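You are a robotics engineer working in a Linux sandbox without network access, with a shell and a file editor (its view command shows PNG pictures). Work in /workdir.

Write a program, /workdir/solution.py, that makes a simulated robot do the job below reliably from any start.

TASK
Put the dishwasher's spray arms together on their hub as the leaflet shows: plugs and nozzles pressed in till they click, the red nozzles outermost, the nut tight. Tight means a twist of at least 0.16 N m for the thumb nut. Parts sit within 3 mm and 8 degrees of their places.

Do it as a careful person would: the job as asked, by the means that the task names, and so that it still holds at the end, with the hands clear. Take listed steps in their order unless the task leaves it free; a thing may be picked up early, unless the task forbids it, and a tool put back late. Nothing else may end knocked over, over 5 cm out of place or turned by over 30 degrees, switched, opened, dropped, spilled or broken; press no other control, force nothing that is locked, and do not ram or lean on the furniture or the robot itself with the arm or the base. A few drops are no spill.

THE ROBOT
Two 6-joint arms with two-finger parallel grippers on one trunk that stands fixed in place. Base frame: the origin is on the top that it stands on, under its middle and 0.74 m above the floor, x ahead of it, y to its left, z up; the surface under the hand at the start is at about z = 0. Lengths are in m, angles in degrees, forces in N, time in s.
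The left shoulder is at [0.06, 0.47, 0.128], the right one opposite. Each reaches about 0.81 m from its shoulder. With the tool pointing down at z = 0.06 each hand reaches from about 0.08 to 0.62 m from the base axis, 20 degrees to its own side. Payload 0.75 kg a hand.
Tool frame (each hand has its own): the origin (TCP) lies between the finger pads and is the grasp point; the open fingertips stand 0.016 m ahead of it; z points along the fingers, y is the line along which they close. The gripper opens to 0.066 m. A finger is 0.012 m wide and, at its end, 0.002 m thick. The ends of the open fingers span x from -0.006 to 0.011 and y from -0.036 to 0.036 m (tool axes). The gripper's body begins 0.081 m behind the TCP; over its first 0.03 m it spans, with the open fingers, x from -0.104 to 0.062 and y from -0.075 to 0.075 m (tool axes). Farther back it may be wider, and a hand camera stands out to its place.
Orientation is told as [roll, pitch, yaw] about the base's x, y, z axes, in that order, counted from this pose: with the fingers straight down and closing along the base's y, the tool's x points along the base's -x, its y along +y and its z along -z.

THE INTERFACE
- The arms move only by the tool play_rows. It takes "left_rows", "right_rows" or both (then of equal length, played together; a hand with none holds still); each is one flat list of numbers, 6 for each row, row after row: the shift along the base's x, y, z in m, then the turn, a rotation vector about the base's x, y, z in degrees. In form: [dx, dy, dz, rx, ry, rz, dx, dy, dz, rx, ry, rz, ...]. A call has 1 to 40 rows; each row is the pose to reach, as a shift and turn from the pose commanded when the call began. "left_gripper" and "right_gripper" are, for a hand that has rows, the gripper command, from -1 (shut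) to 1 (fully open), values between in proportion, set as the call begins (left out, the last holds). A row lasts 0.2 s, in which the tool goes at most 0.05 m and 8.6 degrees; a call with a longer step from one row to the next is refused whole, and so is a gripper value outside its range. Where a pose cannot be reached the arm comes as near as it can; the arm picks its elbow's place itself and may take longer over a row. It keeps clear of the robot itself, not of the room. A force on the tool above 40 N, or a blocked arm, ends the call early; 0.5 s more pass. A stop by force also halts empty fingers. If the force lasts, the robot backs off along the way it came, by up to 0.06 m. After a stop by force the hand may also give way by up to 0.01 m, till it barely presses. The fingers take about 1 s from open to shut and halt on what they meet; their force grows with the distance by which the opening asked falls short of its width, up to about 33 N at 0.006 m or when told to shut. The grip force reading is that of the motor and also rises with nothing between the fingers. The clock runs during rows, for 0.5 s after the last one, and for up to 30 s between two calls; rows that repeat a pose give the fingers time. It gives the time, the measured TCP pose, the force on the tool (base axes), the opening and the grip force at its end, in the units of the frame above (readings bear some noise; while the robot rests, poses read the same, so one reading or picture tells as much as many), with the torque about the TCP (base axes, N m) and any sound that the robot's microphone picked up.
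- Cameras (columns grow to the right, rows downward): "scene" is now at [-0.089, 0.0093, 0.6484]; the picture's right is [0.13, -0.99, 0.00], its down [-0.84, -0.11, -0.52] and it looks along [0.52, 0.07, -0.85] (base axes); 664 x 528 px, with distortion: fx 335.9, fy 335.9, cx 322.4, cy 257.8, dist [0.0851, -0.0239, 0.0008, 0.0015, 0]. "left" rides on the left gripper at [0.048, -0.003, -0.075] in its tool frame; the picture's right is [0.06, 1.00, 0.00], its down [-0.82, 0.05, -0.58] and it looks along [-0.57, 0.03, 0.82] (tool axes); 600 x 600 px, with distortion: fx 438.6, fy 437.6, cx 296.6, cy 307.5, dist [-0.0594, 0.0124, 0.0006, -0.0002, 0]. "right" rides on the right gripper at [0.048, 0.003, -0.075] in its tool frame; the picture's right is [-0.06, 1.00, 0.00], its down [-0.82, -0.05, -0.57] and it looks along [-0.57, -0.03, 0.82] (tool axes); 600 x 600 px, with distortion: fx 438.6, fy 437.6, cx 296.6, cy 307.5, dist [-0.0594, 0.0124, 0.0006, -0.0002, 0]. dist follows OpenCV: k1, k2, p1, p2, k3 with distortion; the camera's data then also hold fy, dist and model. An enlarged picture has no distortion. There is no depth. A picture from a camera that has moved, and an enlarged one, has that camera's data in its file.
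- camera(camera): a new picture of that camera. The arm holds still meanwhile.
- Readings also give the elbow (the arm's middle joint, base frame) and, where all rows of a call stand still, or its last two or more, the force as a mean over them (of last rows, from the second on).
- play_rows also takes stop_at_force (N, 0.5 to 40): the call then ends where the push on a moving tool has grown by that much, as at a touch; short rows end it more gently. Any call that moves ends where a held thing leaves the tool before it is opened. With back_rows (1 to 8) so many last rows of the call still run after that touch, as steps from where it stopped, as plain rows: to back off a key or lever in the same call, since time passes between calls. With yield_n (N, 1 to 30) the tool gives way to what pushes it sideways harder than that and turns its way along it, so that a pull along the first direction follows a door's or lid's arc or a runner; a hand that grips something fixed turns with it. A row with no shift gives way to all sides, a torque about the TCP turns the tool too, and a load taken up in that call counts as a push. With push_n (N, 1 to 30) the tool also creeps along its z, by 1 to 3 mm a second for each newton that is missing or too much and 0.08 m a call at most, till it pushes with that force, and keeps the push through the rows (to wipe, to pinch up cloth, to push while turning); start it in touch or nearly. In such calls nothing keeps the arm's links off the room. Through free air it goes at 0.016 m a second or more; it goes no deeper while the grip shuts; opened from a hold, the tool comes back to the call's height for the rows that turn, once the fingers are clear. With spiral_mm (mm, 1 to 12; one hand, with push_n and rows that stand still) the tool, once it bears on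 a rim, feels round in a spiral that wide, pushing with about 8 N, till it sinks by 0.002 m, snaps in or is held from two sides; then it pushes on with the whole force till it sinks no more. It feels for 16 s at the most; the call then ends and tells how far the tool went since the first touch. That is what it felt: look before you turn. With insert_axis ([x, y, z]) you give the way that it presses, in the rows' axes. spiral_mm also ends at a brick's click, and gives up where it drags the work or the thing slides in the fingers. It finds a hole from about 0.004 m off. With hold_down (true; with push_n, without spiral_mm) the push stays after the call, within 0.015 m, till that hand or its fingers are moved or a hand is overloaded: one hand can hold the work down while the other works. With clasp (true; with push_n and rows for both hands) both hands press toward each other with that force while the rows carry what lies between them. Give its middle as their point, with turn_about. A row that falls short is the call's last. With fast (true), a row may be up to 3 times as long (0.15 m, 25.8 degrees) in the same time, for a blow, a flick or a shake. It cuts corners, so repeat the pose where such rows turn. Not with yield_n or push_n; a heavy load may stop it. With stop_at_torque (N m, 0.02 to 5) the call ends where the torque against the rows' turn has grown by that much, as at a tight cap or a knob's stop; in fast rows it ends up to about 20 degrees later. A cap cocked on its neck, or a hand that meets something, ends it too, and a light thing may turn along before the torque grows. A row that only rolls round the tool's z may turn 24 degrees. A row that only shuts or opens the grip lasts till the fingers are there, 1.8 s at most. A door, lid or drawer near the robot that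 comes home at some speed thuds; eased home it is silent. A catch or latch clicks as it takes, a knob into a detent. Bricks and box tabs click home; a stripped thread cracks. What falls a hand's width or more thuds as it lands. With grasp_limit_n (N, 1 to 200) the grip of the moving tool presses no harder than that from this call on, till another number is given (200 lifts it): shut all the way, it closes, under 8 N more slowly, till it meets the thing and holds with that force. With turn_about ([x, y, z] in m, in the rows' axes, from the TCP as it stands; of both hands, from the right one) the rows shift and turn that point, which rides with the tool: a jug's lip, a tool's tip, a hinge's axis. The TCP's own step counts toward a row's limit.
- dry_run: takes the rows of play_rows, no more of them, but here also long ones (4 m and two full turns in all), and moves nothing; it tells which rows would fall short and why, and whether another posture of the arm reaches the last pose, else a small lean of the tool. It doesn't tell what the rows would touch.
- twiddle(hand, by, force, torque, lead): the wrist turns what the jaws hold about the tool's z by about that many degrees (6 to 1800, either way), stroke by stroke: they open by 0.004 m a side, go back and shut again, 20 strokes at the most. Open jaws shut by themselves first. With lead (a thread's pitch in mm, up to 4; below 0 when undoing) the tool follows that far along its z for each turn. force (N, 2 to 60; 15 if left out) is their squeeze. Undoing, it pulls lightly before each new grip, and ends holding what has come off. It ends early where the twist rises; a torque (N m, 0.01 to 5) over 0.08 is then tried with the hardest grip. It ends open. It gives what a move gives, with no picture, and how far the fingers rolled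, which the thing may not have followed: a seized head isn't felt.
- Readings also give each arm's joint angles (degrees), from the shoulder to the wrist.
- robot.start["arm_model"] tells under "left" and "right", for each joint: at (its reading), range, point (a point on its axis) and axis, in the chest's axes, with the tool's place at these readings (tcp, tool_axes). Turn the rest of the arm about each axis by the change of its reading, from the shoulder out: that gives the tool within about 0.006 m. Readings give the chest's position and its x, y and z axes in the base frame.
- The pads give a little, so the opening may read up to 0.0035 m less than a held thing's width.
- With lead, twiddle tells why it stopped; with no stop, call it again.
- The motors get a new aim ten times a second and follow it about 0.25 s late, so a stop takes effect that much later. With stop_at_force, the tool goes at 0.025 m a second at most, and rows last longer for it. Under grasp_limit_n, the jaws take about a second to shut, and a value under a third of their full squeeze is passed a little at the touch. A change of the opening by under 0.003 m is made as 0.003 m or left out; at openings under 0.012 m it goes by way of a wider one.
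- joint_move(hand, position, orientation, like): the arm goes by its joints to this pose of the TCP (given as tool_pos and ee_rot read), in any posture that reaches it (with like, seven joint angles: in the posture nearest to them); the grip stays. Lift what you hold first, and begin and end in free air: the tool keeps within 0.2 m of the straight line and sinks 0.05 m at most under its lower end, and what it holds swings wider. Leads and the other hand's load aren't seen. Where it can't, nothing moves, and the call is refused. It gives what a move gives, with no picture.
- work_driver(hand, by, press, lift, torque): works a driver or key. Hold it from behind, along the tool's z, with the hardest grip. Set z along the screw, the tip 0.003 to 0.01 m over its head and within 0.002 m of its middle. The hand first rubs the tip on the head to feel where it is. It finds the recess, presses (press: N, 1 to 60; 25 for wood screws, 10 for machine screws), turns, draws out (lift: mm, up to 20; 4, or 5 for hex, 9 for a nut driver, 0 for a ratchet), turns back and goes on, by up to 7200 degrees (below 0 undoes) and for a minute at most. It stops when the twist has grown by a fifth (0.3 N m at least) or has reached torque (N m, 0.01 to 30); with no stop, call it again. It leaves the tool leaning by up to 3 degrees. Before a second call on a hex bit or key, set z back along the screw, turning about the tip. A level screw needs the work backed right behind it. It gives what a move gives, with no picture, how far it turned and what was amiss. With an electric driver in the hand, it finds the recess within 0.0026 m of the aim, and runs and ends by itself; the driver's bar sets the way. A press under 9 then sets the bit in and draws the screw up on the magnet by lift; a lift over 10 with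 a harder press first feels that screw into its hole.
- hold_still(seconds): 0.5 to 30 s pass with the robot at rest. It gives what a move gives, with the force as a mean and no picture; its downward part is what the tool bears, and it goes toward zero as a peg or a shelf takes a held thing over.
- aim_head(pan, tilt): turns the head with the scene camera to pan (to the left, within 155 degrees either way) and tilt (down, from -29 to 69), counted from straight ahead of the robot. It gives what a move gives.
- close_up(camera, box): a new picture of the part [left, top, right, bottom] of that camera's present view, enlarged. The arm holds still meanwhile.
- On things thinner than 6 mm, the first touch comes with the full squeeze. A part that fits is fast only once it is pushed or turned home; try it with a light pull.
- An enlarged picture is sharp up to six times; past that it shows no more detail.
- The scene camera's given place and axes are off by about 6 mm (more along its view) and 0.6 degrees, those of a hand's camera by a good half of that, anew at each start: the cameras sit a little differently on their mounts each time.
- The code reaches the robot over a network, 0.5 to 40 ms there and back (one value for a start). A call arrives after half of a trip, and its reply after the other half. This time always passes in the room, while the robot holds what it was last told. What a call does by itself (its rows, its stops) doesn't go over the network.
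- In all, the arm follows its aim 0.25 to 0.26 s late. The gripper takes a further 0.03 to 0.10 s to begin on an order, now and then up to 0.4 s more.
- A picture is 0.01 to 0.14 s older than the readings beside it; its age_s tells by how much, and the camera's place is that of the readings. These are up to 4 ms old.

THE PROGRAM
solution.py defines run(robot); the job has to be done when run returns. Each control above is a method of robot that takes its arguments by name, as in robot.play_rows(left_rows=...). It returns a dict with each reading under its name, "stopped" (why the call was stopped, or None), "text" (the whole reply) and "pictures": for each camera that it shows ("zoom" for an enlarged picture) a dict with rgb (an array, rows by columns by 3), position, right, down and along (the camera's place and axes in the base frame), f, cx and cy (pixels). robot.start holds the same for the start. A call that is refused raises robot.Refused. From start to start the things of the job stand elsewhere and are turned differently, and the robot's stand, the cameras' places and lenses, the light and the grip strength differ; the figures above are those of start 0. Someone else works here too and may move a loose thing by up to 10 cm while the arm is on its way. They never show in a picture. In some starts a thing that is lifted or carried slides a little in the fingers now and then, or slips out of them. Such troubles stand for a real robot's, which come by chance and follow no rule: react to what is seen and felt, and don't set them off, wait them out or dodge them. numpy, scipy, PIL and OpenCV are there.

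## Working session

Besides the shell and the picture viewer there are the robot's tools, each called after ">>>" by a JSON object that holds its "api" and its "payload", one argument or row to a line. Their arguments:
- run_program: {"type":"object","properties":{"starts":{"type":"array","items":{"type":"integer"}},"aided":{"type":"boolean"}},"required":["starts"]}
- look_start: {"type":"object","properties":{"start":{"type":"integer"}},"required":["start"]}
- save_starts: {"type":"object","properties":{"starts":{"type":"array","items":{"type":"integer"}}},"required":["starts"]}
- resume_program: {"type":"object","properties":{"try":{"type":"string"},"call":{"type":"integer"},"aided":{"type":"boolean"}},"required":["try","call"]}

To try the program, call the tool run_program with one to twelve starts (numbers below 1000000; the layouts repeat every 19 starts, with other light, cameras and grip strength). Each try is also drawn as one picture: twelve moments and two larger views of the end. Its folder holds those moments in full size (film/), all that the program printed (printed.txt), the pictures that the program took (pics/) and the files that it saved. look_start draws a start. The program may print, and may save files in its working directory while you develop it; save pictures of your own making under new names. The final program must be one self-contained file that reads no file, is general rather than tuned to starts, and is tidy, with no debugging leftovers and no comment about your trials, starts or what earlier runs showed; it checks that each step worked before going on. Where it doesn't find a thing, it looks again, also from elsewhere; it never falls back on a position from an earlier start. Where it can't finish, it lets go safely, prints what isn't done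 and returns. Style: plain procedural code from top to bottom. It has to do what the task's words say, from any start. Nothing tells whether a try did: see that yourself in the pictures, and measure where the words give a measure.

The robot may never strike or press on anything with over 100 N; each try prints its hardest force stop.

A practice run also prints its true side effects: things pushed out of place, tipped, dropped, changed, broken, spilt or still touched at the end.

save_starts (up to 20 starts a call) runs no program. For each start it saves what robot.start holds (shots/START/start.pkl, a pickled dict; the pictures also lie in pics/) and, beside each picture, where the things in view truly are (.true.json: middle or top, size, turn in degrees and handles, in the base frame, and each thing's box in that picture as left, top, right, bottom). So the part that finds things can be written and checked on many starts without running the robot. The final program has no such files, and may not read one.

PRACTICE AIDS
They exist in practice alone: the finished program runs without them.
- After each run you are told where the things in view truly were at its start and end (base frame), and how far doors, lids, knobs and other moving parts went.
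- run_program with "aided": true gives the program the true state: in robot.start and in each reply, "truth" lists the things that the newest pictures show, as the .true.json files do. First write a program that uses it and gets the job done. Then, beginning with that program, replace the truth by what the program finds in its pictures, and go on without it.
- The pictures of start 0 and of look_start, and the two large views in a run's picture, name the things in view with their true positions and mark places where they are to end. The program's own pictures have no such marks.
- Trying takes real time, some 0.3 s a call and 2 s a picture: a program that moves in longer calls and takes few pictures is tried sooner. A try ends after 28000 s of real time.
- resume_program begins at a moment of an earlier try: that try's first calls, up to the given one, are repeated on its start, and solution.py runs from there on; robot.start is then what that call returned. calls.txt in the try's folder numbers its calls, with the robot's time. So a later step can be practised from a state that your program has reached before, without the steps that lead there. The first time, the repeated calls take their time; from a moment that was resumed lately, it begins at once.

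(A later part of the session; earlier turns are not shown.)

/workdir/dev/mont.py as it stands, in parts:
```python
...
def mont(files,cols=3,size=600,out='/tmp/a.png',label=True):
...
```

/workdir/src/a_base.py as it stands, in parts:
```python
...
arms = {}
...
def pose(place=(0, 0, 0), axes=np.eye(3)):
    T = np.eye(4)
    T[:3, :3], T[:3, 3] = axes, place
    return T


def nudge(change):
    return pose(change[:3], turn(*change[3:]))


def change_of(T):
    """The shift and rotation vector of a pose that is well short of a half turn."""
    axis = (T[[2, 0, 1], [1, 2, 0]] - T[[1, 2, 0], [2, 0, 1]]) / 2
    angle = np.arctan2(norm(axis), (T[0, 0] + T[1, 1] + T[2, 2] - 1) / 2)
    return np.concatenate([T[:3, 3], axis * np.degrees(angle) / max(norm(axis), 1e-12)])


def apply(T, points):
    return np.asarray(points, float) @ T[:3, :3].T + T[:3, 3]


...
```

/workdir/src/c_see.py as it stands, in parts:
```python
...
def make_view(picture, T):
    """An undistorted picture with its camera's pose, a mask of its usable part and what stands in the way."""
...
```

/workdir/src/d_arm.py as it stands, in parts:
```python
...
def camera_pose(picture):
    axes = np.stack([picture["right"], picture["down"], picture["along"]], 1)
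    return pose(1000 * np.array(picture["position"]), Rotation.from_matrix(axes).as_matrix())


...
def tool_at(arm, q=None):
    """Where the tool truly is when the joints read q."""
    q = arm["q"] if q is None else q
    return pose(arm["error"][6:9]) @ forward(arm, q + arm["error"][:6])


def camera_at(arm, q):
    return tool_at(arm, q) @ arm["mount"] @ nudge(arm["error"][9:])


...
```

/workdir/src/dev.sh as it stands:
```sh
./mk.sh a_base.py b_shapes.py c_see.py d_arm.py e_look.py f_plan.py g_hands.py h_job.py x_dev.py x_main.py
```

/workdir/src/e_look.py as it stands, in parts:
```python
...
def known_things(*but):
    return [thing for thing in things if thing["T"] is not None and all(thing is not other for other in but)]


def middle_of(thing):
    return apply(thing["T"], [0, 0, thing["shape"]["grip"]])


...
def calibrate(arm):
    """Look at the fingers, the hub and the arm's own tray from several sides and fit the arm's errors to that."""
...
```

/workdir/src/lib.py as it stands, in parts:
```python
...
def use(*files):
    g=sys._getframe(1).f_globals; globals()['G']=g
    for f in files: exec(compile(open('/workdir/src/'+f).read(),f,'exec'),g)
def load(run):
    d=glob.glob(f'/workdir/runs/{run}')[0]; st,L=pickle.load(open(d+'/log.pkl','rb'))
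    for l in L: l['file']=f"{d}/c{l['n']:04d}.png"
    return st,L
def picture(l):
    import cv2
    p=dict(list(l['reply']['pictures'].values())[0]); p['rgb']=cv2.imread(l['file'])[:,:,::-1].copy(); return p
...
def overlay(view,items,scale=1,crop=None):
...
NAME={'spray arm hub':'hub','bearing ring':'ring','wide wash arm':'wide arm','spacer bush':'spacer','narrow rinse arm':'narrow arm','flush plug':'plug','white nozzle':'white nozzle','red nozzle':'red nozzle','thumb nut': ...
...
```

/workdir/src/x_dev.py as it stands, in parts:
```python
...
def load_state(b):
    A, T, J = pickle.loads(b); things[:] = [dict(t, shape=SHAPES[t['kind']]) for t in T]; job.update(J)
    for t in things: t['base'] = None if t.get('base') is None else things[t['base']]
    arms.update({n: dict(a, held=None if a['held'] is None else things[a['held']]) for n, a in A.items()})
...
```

>>> {"api": "run_program", "payload": {
  "starts": [0,8],
  "aided": true
}}

```text
start 0: the program ran to its end; ended at 284 s after 146 calls; force stops 0; side effects: sa wash is still touched; picture: runs/017_start0/film.png
truly, at the start (base frame, m): spray arm hub middle [0.319, 0.113, 0.073], turned -174.0 degrees; bearing ring middle [0.259, 0.286, 0.01], turned -92.0 degrees; wide wash arm middle [0.335, 0.447, 0.019], turned -2.0 degrees; spacer bush middle [0.398, 0.28, 0.015], turned 166.0 degrees; narrow rinse arm middle [0.332, 0.362, 0.016], turned -2.0 degrees; flush plug middle [0.438, -0.138, 0.017], turned -84.0 degrees; flush plug middle [0.446, -0.218, 0.017], turned -84.0 degrees; white nozzle middle [0.254, -0.157, 0.018], turned -84.0 degrees; white nozzle middle [0.262, -0.237, 0.018], turned -84.0 degrees; white nozzle middle [0.36, -0.307, 0.018], turned -84.0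 degrees; white nozzle middle [0.344, -0.148, 0.018], turned -84.0 degrees; red nozzle middle [0.261, -0.369, 0.014], turned -179.0 degrees; red nozzle middle [0.352, -0.228, 0.018], turned -84.0 degrees; thumb nut middle [0.455, -0.297, 0.015], turned -84.0 degrees; nozzle tray middle [0.362, -0.231, 0.007], turned -84.0 degrees; spray arm tray middle [0.332, 0.372, 0.006], turned -92.0 degrees
truly, at the end (base frame, m): spray arm hub middle [0.34, 0.036, 0.073], turned -175.0 degrees; bearing ring middle [0.34, 0.036, 0.055], turned -60.0 degrees; wide wash arm middle [0.341, 0.034, 0.185], turned -30.0 degrees; spacer bush middle [0.398, 0.28, 0.015], turned 166.0 degrees; narrow rinse arm middle [0.332, 0.362, 0.016], turned -2.0 degrees; flush plug middle [0.438, -0.138, 0.017], turned -84.0 degrees; flush plug middle [0.446, -0.218, 0.017], turned -84.0 degrees; white nozzle middle [0.254, -0.157, 0.018], turned -84.0 degrees; white nozzle middle [0.262, -0.237, 0.018], turned -84.0 degrees; white nozzle middle [0.36, -0.307, 0.018], turned -84.0 degrees; white nozzle middle [0.344, -0.148, 0.018], turned -84.0 degrees; red nozzle middle [0.261, -0.369, 0.014], turned -179.0 degrees; red nozzle middle [0.352, -0.228, 0.018], turned -84.0 degrees; thumb nut middle [0.455, -0.297, 0.015], turned -84.0 degrees; blue t-shirt middle [0.478, -0.507, 0.049], its own corners (two of the hem, then the upper outer ends) [[0.596, -0.51, 0.007], [0.453, -0.521, 0.006], [0.593, -0.442, 0.006], [0.551, -0.571, 0.006]], the middle of its top edge [0.341, -0.484, 0.009], 12% lying open; laundry basket middle [0.475, -0.504, 0.04], turned -90.0 degrees
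.23 2.24 2.61 2.89 2.47 2.88 5.61 3.02 3.04 1.54 5.11 3.7  1.68 3.15 3.61 6.24 1.29 2.46 5.71 2.32 2.66]
    spot hub [-0.36 -0.56 -0.32] [ 0.16 -0.23  0.  ] 0.87 299
    spindle left 13.7
    drag [ -58.93 -114.85    0.  ] [-0. -0.  0.  0.  0.  0.]
    drag [-47.71 -75.39   0.  ] [-6.57 19.85  6.81 -0.94  0.86 -2.67]
    drag [-19.14 -23.86   0.  ] [-10.    20.85   7.64  -0.96   0.91  -2.62]
    drag [ 2.98 -1.38  0.  ] [-6.35 14.76  6.87 -0.5   1.27 -1.62]
    spot hub [-4.84  3.62 -1.6 ] [ 0.03 -0.01  0.  ] 0.91 290
    calibrated right False [0. 0. 0. 0. 0. 0. 0. 0. 0. 0. 0. 0. 0. 0. 0.] [2.29 2.27 2.27 2.35 2.23 2.24 2.61 2.89 2.47 2.88 5.61 3.02 3.04 1.54 5.11 3.7  1.68 3.15 3.61 6.24 1.29 2.46 5.71 2.32 2.66]
    calibrated right True [ -0.32   0.04  -0.22  -1.47  -1.81   1.45 -11.36   2.27  -0.81   2.35  -0.49   3.59   0.3   -0.04   0.26] [0.92 1.05 1.02 1.17 1.02 1.03 1.45 1.51 1.5  2.36 1.58 0.78 2.64 3.34 2.   1.58 0.97 1.19 0.4  1.02 1.35 1.29 1.47 3.15 1.64 3.71 1.27 0.71 1.34 2.17 1.53 1.46 0.9  0.96]
== ready: call 114 t 226.3
    spot ring [ 1.37 -2.86  0.51] [-0.05 -0.02  0.  ] 0.98 90
    spot ring [ 0.55 -0.23 -0.52] [-0.07  0.11 -0.  ] 0.99 111
    settle 0 0.84 -0.1
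    width 45.8 47.8 [-0.07  0.87  0.15]
    lifted [-0.15 -0.37  0.01] [ 0.02  0.1   0.02  0.08 -0.03 -0.04]
    hold [ 0.32 -0.15 -0.01 -0.08  0.02  0.04] 0.95 84 (0, 0, 0, 0, 0, 0)
    spot hub [-0.35 -5.85 -0.9 ] [ 0.23 -0.05 -0.  ] 0.84 216
    hold [-0.   -0.    0.   -0.    0.01  0.  ] 0.97 85 (0, 0, 0, 0, 0, 0)
    spot hub [ 0.29  0.   -0.03] [-0.03 -0.02 -0.  ] 0.96 201
    settle 1 0.46 0.57
    hold [ 0.01  0.01 -0.02 -0.   -0.    0.  ] 0.93 82 (0, 0, 0, 0, 0, 0)
    spot hub [ 0.35 -0.03  0.09] [0.25 0.05 0.  ] 0.94 190
    lined up 0.72 0.5 q [ 53.92  16.57  82.84   8.89  59.09 -26.22]
    dipped [ 0.15  1.   89.68]
    above seat [0.77 0.14 3.46] [0.6, 1.3, 14.4]
    spot hub [-0.41  0.36 -0.06] [-0.17 -0.06 -0.  ] 0.94 221
    sits [-0.19 -0.01  1.24  0.06  0.07 -0.  ] 1.0 22
== ring: call 136 t 262.3
    spot wide arm [ 5.42 -0.76  0.24] [-0.07 -0.31 -0.13] 0.89 323
    spot wide arm [ 0.19  0.01 -0.13] [-0.11  0.07  0.03] 0.93 308
    settle 0 0.23 -0.29
    width 49.5 49.9 [ 0.11 -0.11  0.18]
    lifted [-0.07  0.13 -1.24] [-0.06  0.11 -0.05  0.08  0.09 -0.14]
    hold [-0.55 -0.12  0.1  -0.11  0.04  0.  ] 0.9 247 (0, 0, 0, 0, 0, 0)
    spot hub [-6.2   4.03 -0.63] [-0.42 -0.68 -0.  ] 0.15 67
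TROUBLE the hub is not where it was
calls 146 sim 283.8 real 286

start 8: the program ran to its end; ended at 180 s after 95 calls; force stops 0; side effects: sa wash is still touched; picture: runs/017_start8/film.png
truly, at the start (base frame, m): spray arm hub middle [0.389, -0.119, 0.073], turned -83.0 degrees; bearing ring middle [0.262, 0.138, 0.01], turned -82.0 degrees; wide wash arm middle [0.308, 0.309, 0.019], turned 8.0 degrees; spacer bush middle [0.447, 0.143, 0.015], turned 73.0 degrees; narrow rinse arm middle [0.32, 0.225, 0.016], turned 8.0 degrees; flush plug middle [0.43, -0.301, 0.017], turned -91.0 degrees; flush plug middle [0.428, -0.381, 0.017], turned -91.0 degrees; white nozzle middle [0.245, -0.297, 0.018], turned -91.0 degrees; white nozzle middle [0.243, -0.377, 0.018], turned -91.0 degrees; white nozzle middle [0.331, -0.459, 0.018], turned -91.0 degrees; white nozzle middle [0.335, -0.299, 0.018], turned -91.0 degrees; red nozzle middle [0.256, -0.485, 0.014], turned -132.0 degrees; red nozzle middle [0.333, -0.379, 0.018], turned -91.0 degrees; thumb nut middle [0.426, -0.461, 0.015], turned -91.0 degrees; nozzle tray middle [0.343, -0.384, 0.007], turned -91.0 degrees; spray arm tray middle [0.318, 0.235, 0.006], turned -82.0 degrees
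truly, at the end (base frame, m): spray arm hub middle [0.28, -0.031, 0.073], turned -82.0 degrees; bearing ring middle [0.279, -0.031, 0.055], turned -23.0 degrees; wide wash arm middle [0.279, -0.03, 0.186], turned 148.0 degrees; spacer bush middle [0.447, 0.143, 0.015], turned 73.0 degrees; narrow rinse arm middle [0.32, 0.225, 0.016], turned 8.0 degrees; flush plug middle [0.43, -0.301, 0.017], turned -91.0 degrees; flush plug middle [0.428, -0.381, 0.017], turned -91.0 degrees; white nozzle middle [0.245, -0.297, 0.018], turned -91.0 degrees; white nozzle middle [0.243, -0.377, 0.018], turned -91.0 degrees; white nozzle middle [0.331, -0.459, 0.018], turned -91.0 degrees; white nozzle middle [0.335, -0.299, 0.018], turned -91.0 degrees; red nozzle middle [0.256, -0.485, 0.014], turned -132.0 degrees; red nozzle middle [0.333, -0.379, 0.018], turned -91.0 degrees; thumb nut middle [0.426, -0.461, 0.015], turned -91.0 degrees; nozzle tray middle [0.343, -0.384, 0.007], turned -91.0 degrees; blue t-shirt middle [0.478, -0.656, 0.049], its own corners (two of the hem, then the upper outer ends) [[0.596, -0.66, 0.007], [0.453, -0.671, 0.006], [0.594, -0.592, 0.006], [0.552, -0.72, 0.006]], the middle of its top edge [0.341, -0.634, 0.009], 12% lying open
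    calibrated right True [-0.18 -0.06  0.16  1.23  0.32 -3.72 -1.41 -1.76 -0.45 -0.44 -1.63 -3.44  0.2  -0.19  0.21] [1.62 1.1  1.4  1.62 1.41 1.4  1.64 1.67 2.17 2.81 2.08 1.86 1.45 3.43 0.99 2.08 0.6  0.79 0.96 2.67 0.97 1.42 1.35 1.63 0.93 0.49 3.43 0.94 0.87 1.07 1.65 0.42 0.36 1.42 1.4  1.2 ]
    spot hub [ 0.29  0.2  -0.09] [-0.04 -0.17 -0.  ] 0.83 317
    spindle right 13.5
    drag [-107.01   82.64    0.  ] [-0.  0. -0.  0. -0.  0.]
    drag [-70.51  60.35   0.  ] [  2.46 -18.57   3.72   0.2    0.75   2.7 ]
    drag [-30.78  20.3    0.  ] [ -2.11 -22.06   7.16   0.25   1.08   3.12]
    drag [ 3.81 -2.34  0.  ] [  0.05 -10.7    6.55  -0.17   1.31   2.16]
    spot hub [ 3.21  1.9  -0.04] [-0.04  0.06 -0.  ] 0.91 369
    calibrated left True [ 0.34  0.14 -0.05 -2.58  0.78 -1.8  -3.8  -6.52 -0.8  -3.4  -3.23 -4.43 -0.03  0.03  0.16] [ 1.02  0.93  0.71  1.31  1.11  1.01  1.31  1.35  1.05  3.06  3.6   1.93  2.77  1.78  2.69  4.83  0.67  1.97  2.27 28.01  2.2   1.59  2.93  3.04  1.75  2.91]
== ready: call 58 t 113.4
    spot ring [ 0.21 -0.25  0.05] [-0.24  0.01 -0.  ] 0.95 106
    spot ring [-0.39  0.18  0.09] [-0.18  0.09 -0.  ] 0.96 107
    settle 0 0.82 0.83
    width 46.0 47.8 [-0.91  0.24 -0.71]
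    lifted [ 0.1  -0.04 -0.69] [-0.03  0.09 -0.07  0.03  0.04  0.05]
    hold [ 0.22 -0.13 -0.1   0.09 -0.11 -0.04] 0.91 81 (0, 0, 0, 0, 0, 0)
    spot hub [0.17 0.33 0.39] [-0.01  0.   -0.  ] 0.79 218
    hold [ 0.01  0.01 -0.01  0.02 -0.03 -0.01] 0.91 81 (0, 0, 0, 0, 0, 0)
    spot hub [-0.21 -0.09  0.01] [ 0.02 -0.02  0.  ] 0.86 223
    settle 4 0.46 0.34
    hold [-0.02  0.    0.01  0.01  0.01 -0.  ] 0.89 79 (0, 0, 0, 0, 0, 0)
    spot hub [0.04 0.32 0.04] [ 0.02 -0.01  0.  ] 0.88 211
    lined up 0.78 0.31 q [66.66 20.66 75.85 -0.39 58.36  8.42]
    dipped [-0.95 -0.74 91.4 ]
    above seat [-0.12  0.41  0.63] [-0.3, 1.1, 6.4]
    spot hub [-0.08 -0.06  0.22] [ 0.    0.07 -0.  ] 0.81 212
    sits [-0.47 -0.33  0.33 -0.19 -0.66  0.  ] 1.0 28
== ring: call 83 t 154.7
    spot wide arm [-1.79 -0.21 -1.98] [-0.01  0.45  0.1 ] 0.81 278
    spot wide arm [0.94 0.25 0.75] [-0.1  -0.19  0.04] 0.74 264
    settle 2 0.48 -0.25
    width 49.4 49.9 [0.41 0.12 0.17]
    lifted [ 0.02  0.43 -0.76] [-0.03  0.12 -0.02  0.05 -0.06  0.03]
    hold [ 0.02 -0.07 -0.32 -0.16  0.13  0.06] 0.91 285 (0, 0, 0, 0, 0, 0)
    spot hub [-16.   -10.     0.24] [ 1.81 -0.8   0.  ] 0.12 36
TROUBLE the hub is not where it was
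calls 95 sim 180.4 real 171
```

```bash
cd /workdir; head -8 runs/017_start0/printed.txt; cat > /workdir/src/v.py <<'E'
"""v.py run n [n...]: pictures with the known things drawn in"""
import sys; sys.path.insert(0,'/workdir/src')
from lib import *
use('a_base.py','b_shapes.py','c_see.py','d_arm.py','e_look.py','f_plan.py','g_hands.py','h_job.py','x_dev.py')
ims=[]; plain='-p' in sys.argv
for a in sys.argv[1:]:
    if a=='-p': continue
    if 'start' in a: st,L=load(a); P=[l for l in L if l['state']]; n0=L[0]['n']; continue
    l=P[int(a)] if int(a)<0 else [l for l in P if l['n']>=int(a)][0]; load_state(l['state']); p=picture(l); c=l['kw']['camera']
    if c=='scene': v=make_view(p,camera_pose(p)); items=[(t['shape'],t['T']) for t in known_things()]
    else:
        arm=arms[c]; v=make_view(p,camera_at(arm,arm['q']))
        if arm['held']: arm['held']['T']=tool_at(arm)@arm['hold']
        items=[(t['shape'],t['T']) for t in known_things() if norm(middle_of(t)-tool_at(arm)[:3,3])<330 and apply(inv(v['T']),middle_of(t))[2]>20]
    im=overlay(v,[] if plain else items); cv2.putText(im,f"{l['n']}",(4,20),0,0.6,(0,255,255),1); ims.append(im)
mont(ims,min(3,len(ims)),600)
E
python3 src/v.py -p 017_start0 -1 -4 -5 017_start8 -1 -4 -5
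```

```text
    calibrated left False [  0.06  -0.11  -0.32   0.85  -0.68   2.36 -11.92   4.86  -1.63   3.12  -1.81   6.35  -0.03   0.37   0.13] [1.85 1.84 1.8  1.97 1.94 1.8  2.19 2.46 2.07 5.82 6.29 3.65 3.88 2.61 6.35 3.96 1.18 2.05 3.2  5.86 1.18 1.8  5.2  1.96 2.64]
    calibrated left False [  0.03  -0.16  -0.24   0.88  -0.72   2.23 -11.74   4.69  -1.4    3.14  -1.77   6.35   0.01   0.35   0.12] [2.08 2.06 2.12 2.17 2.19 2.01 2.33 2.51 2.16 4.01 6.12 3.61 3.42 3.72 6.29 3.76 1.38 1.38 3.79 6.43 1.15 1.08 4.67 1.89 2.16]
    calibrated left True [  0.    -0.02  -0.77   0.91  -0.3    2.37 -11.98   4.97  -3.52   3.15  -1.78   6.33  -0.     0.33   0.11] [2.29 2.27 2.27 2.35 2.23 2.24 2.61 2.89 2.47 2.88 5.61 3.02 3.04 1.54 5.11 3.7  1.68 3.15 3.61 6.24 1.29 2.46 5.71 2.32 2.66]
    spot hub [-0.36 -0.56 -0.32] [ 0.16 -0.23  0.  ] 0.87 299
    spindle left 13.7
    drag [ -58.93 -114.85    0.  ] [-0. -0.  0.  0.  0.  0.]
    drag [-47.71 -75.39   0.  ] [-6.57 19.85  6.81 -0.94  0.86 -2.67]
    drag [-19.14 -23.86   0.  ] [-10.    20.85   7.64  -0.96   0.91  -2.62]
```

View /tmp/a.png

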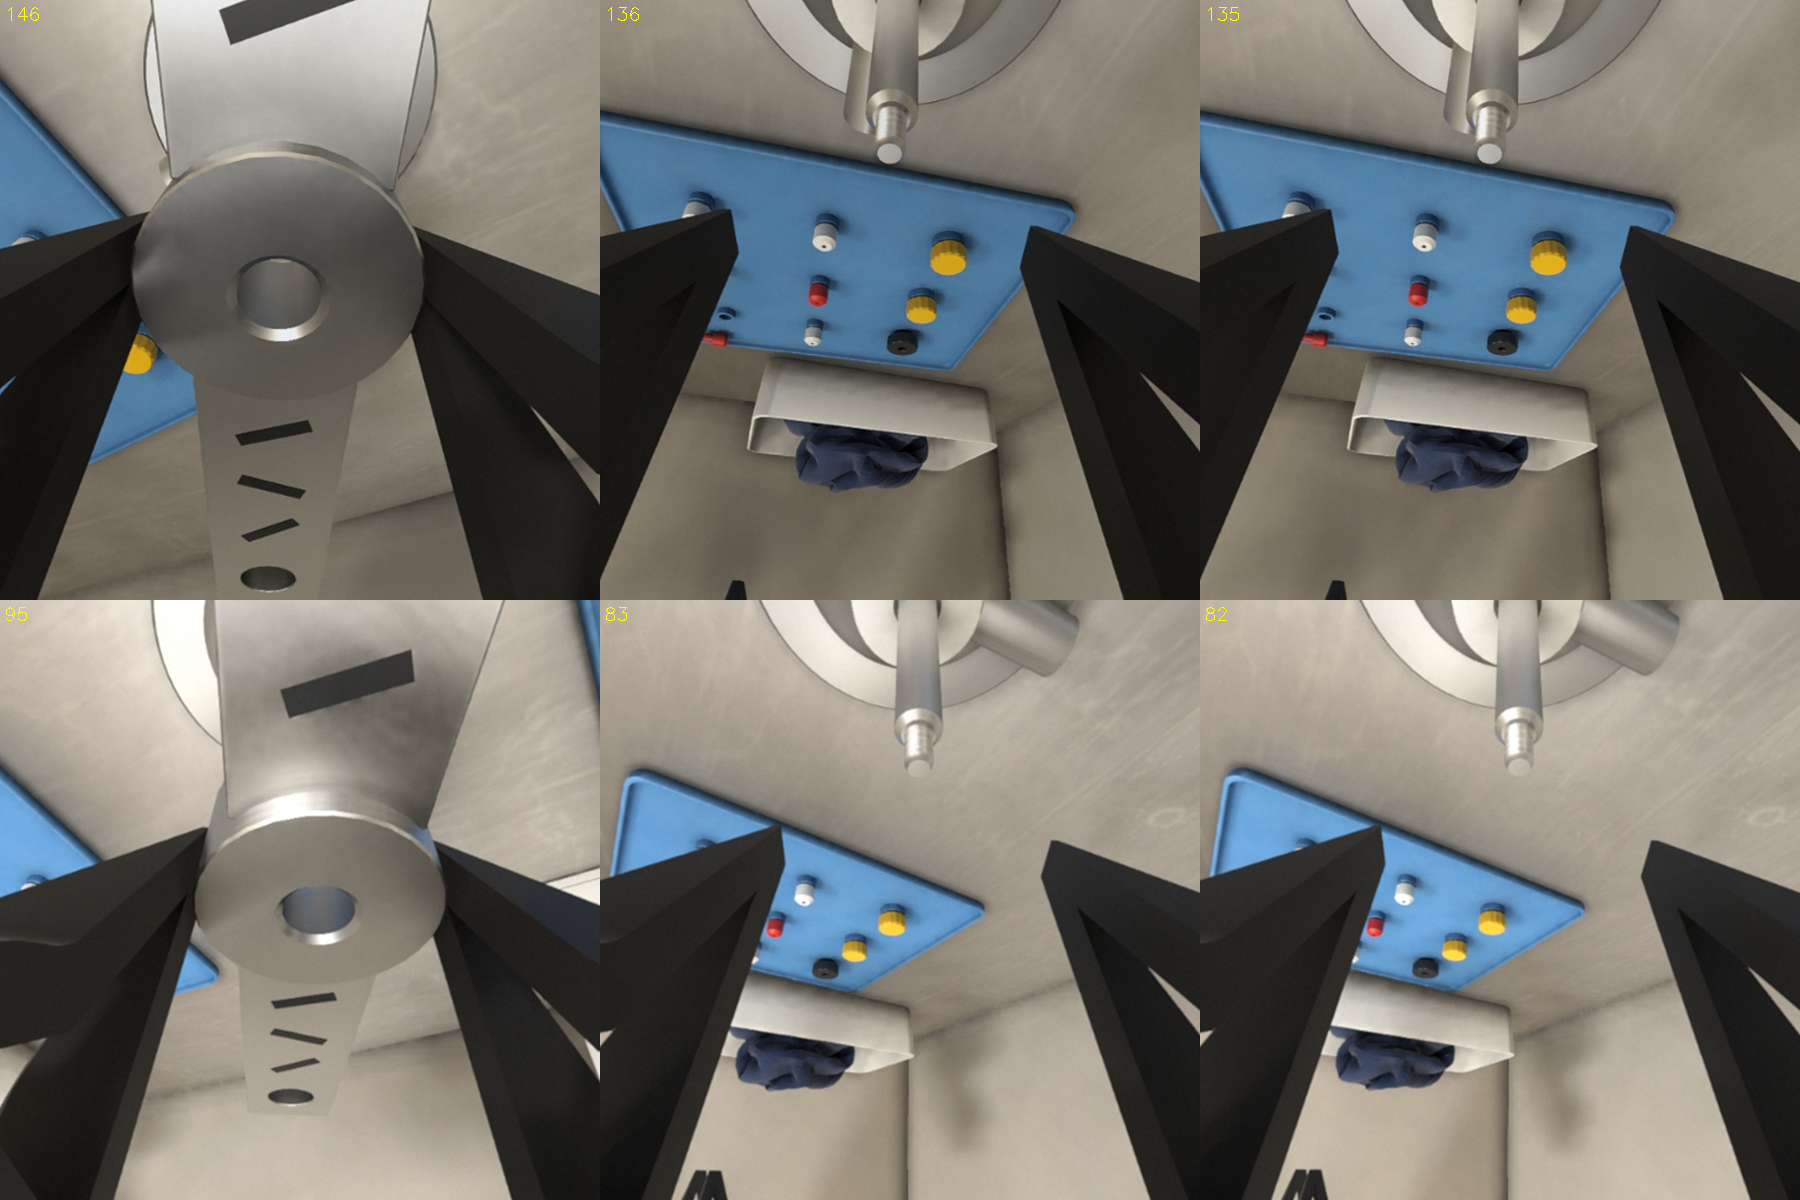

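```bash
cd /workdir; cat > /workdir/src/t13.py <<'E'
import sys; sys.path.insert(0,'/workdir/src')
from lib import *
use('a_base.py','b_shapes.py','c_see.py','d_arm.py','e_look.py','f_plan.py','g_hands.py','h_job.py','x_dev.py')
run,name,first=sys.argv[1],sys.argv[2],int(sys.argv[3])
st,L=load(run); ls=[l for l in L if l['state'] and l['call']=='camera' and l['kw']['camera']==name and l['n']>=first]; load_state(ls[0]['state']); it=iter(ls); arm=arms[name]
def travel(*a,**k):
    global cur; cur=next(it); s=pickle.loads(cur['state'])[0][name]; arm['q']=s['q']; arm['width']=s['width']
ims=[]
def photo(arm): v=make_view(picture(cur),camera_at(arm,arm['q'])); ims.append((cur,v)); return v
se=solve_errors
def solve_errors(arm,marks,looks,fingers):
    global M; M=(marks,looks,fingers); return se(arm,marks,looks,fingers)
print(calibrate(arm),arm['error']); marks,looks,fingers=M
for back,f in fingers[:2]+fingers[-1:]: print('fing',change_of(back@inv(arm['mount']@nudge(arm['error'][9:]))))
out=[]
for (q,S),(l,v) in zip(looks,ims):
    v=dict(v,T=camera_at(arm,q))
    for k,back,f in S:
        d=change_of(back@inv(camera_at(arm,q))@marks[k]['T']@pose((0,0,marks[k]['shape']['grip']))); print(l['n'],q.round(),marks[k]['kind'],d,norm(f@d).round(1))
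    out.append(overlay(v,[(m['shape'],m['T']) for m in marks if apply(inv(v['T']),middle_of(m))[2]>20]))
mont(out,3,600)
tr={NAME.get(t['name']):t for t in st.get('truth',[])}
for m in marks: print(m['kind'],m['T'][:3,3],m['first'][:3,3],tr.get(m['kind'],{}).get('centre'))
E
python3 src/t13.py 017_start0 left 0
```

```text
False [  0.06  -0.11  -0.32   0.85  -0.68   2.36 -11.92   4.86  -1.63   3.12  -1.81   6.35  -0.03   0.37   0.13]
fing [ 0.02  0.01  0.03 -0.21 -0.03 -0.02]
fing [ 0.01  0.    0.04 -0.21 -0.05 -0.01]
fing [ 0.07  0.04 -0.06 -0.22  0.08 -0.07]
11 [ 54.  -7. 101.  -0.  76.   0.] hub [-0.02 -0.71  0.05 -0.17  0.39  0.03] 5.8
13 [ 82.  -5. 103. -29.  76.  89.] hub [ 0.38  0.07 -0.22 -0.08  0.71  0.97] 6.3
15 [48.  6. 86. 15. 81. 95.] hub [ 0.04  0.09  0.63 -0.2   0.27  3.38] 3.7
17 [ 53.  -7. 102.  -1.  70.  -4.] hub [-0.1   0.13 -0.05 -0.16  0.36  2.9 ] 3.9
19 [   5.  -10.  110.   31.   81. -114.] hub [-0.2   0.31 -0.24  0.04 -0.02  2.79] 2.6
21 [ 66.   6.  85. -18.  83. -95.] hub [-0.12 -0.28  0.44 -0.18  0.59  2.09] 6.3
23 [  1. -16. 107.  12.  89. -96.] narrow arm [ 0.1  -0.37 -0.68 -0.98  0.31  0.05] 4.0
23 [  1. -16. 107.  12.  89. -96.] ring [ 0.08  0.46  0.72  0.51  0.34 -0.29] 1.2
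23 [  1. -16. 107.  12.  89. -96.] spacer [-0.37  1.26  1.28 -0.3   0.63  0.08] 2.1
25 [25. -9. 98. -1. 98. -3.] wide arm [-0.05  0.03  0.16  0.93  0.47  0.07] 3.2
25 [25. -9. 98. -1. 98. -3.] narrow arm [-0.45  0.03  2.89  1.31  1.25  0.04] 5.9
25 [25. -9. 98. -1. 98. -3.] ring [ 0.12  0.13  0.41  0.88 -0.42 -0.03] 1.2
25 [25. -9. 98. -1. 98. -3.] spacer [ 0.18 -0.11 -0.08 -0.01  0.92  0.32] 1.8
27 [ 47. -14. 106. -13.  90.  89.] wide arm [ 0.47  0.74 -1.12 -0.82  0.51  0.08] 5.2
27 [ 47. -14. 106. -13.  90.  89.] narrow arm [ 0.42  0.38 -1.05 -0.47  0.08 -0.12] 2.0
27 [ 47. -14. 106. -13.  90.  89.] spacer [ 0.04 -0.05 -0.57 -0.26  1.43  0.27] 2.6
hub [309.41 115.59   0.  ] [309.82 116.54   0.  ] [0.319, 0.113, 0.073]
wide arm [325.85 449.17   4.75] [323.02 449.56   4.75] [0.335, 0.447, 0.019]
narrow arm [323.44 363.84   4.75] [320.48 363.33   4.75] [0.332, 0.362, 0.016]
ring [250.84 287.95   4.75] [250.49 290.24   4.75] [0.259, 0.286, 0.01]
spacer [390.26 282.64   4.75] [386.2  284.22   4.75] [0.398, 0.28, 0.015]
```

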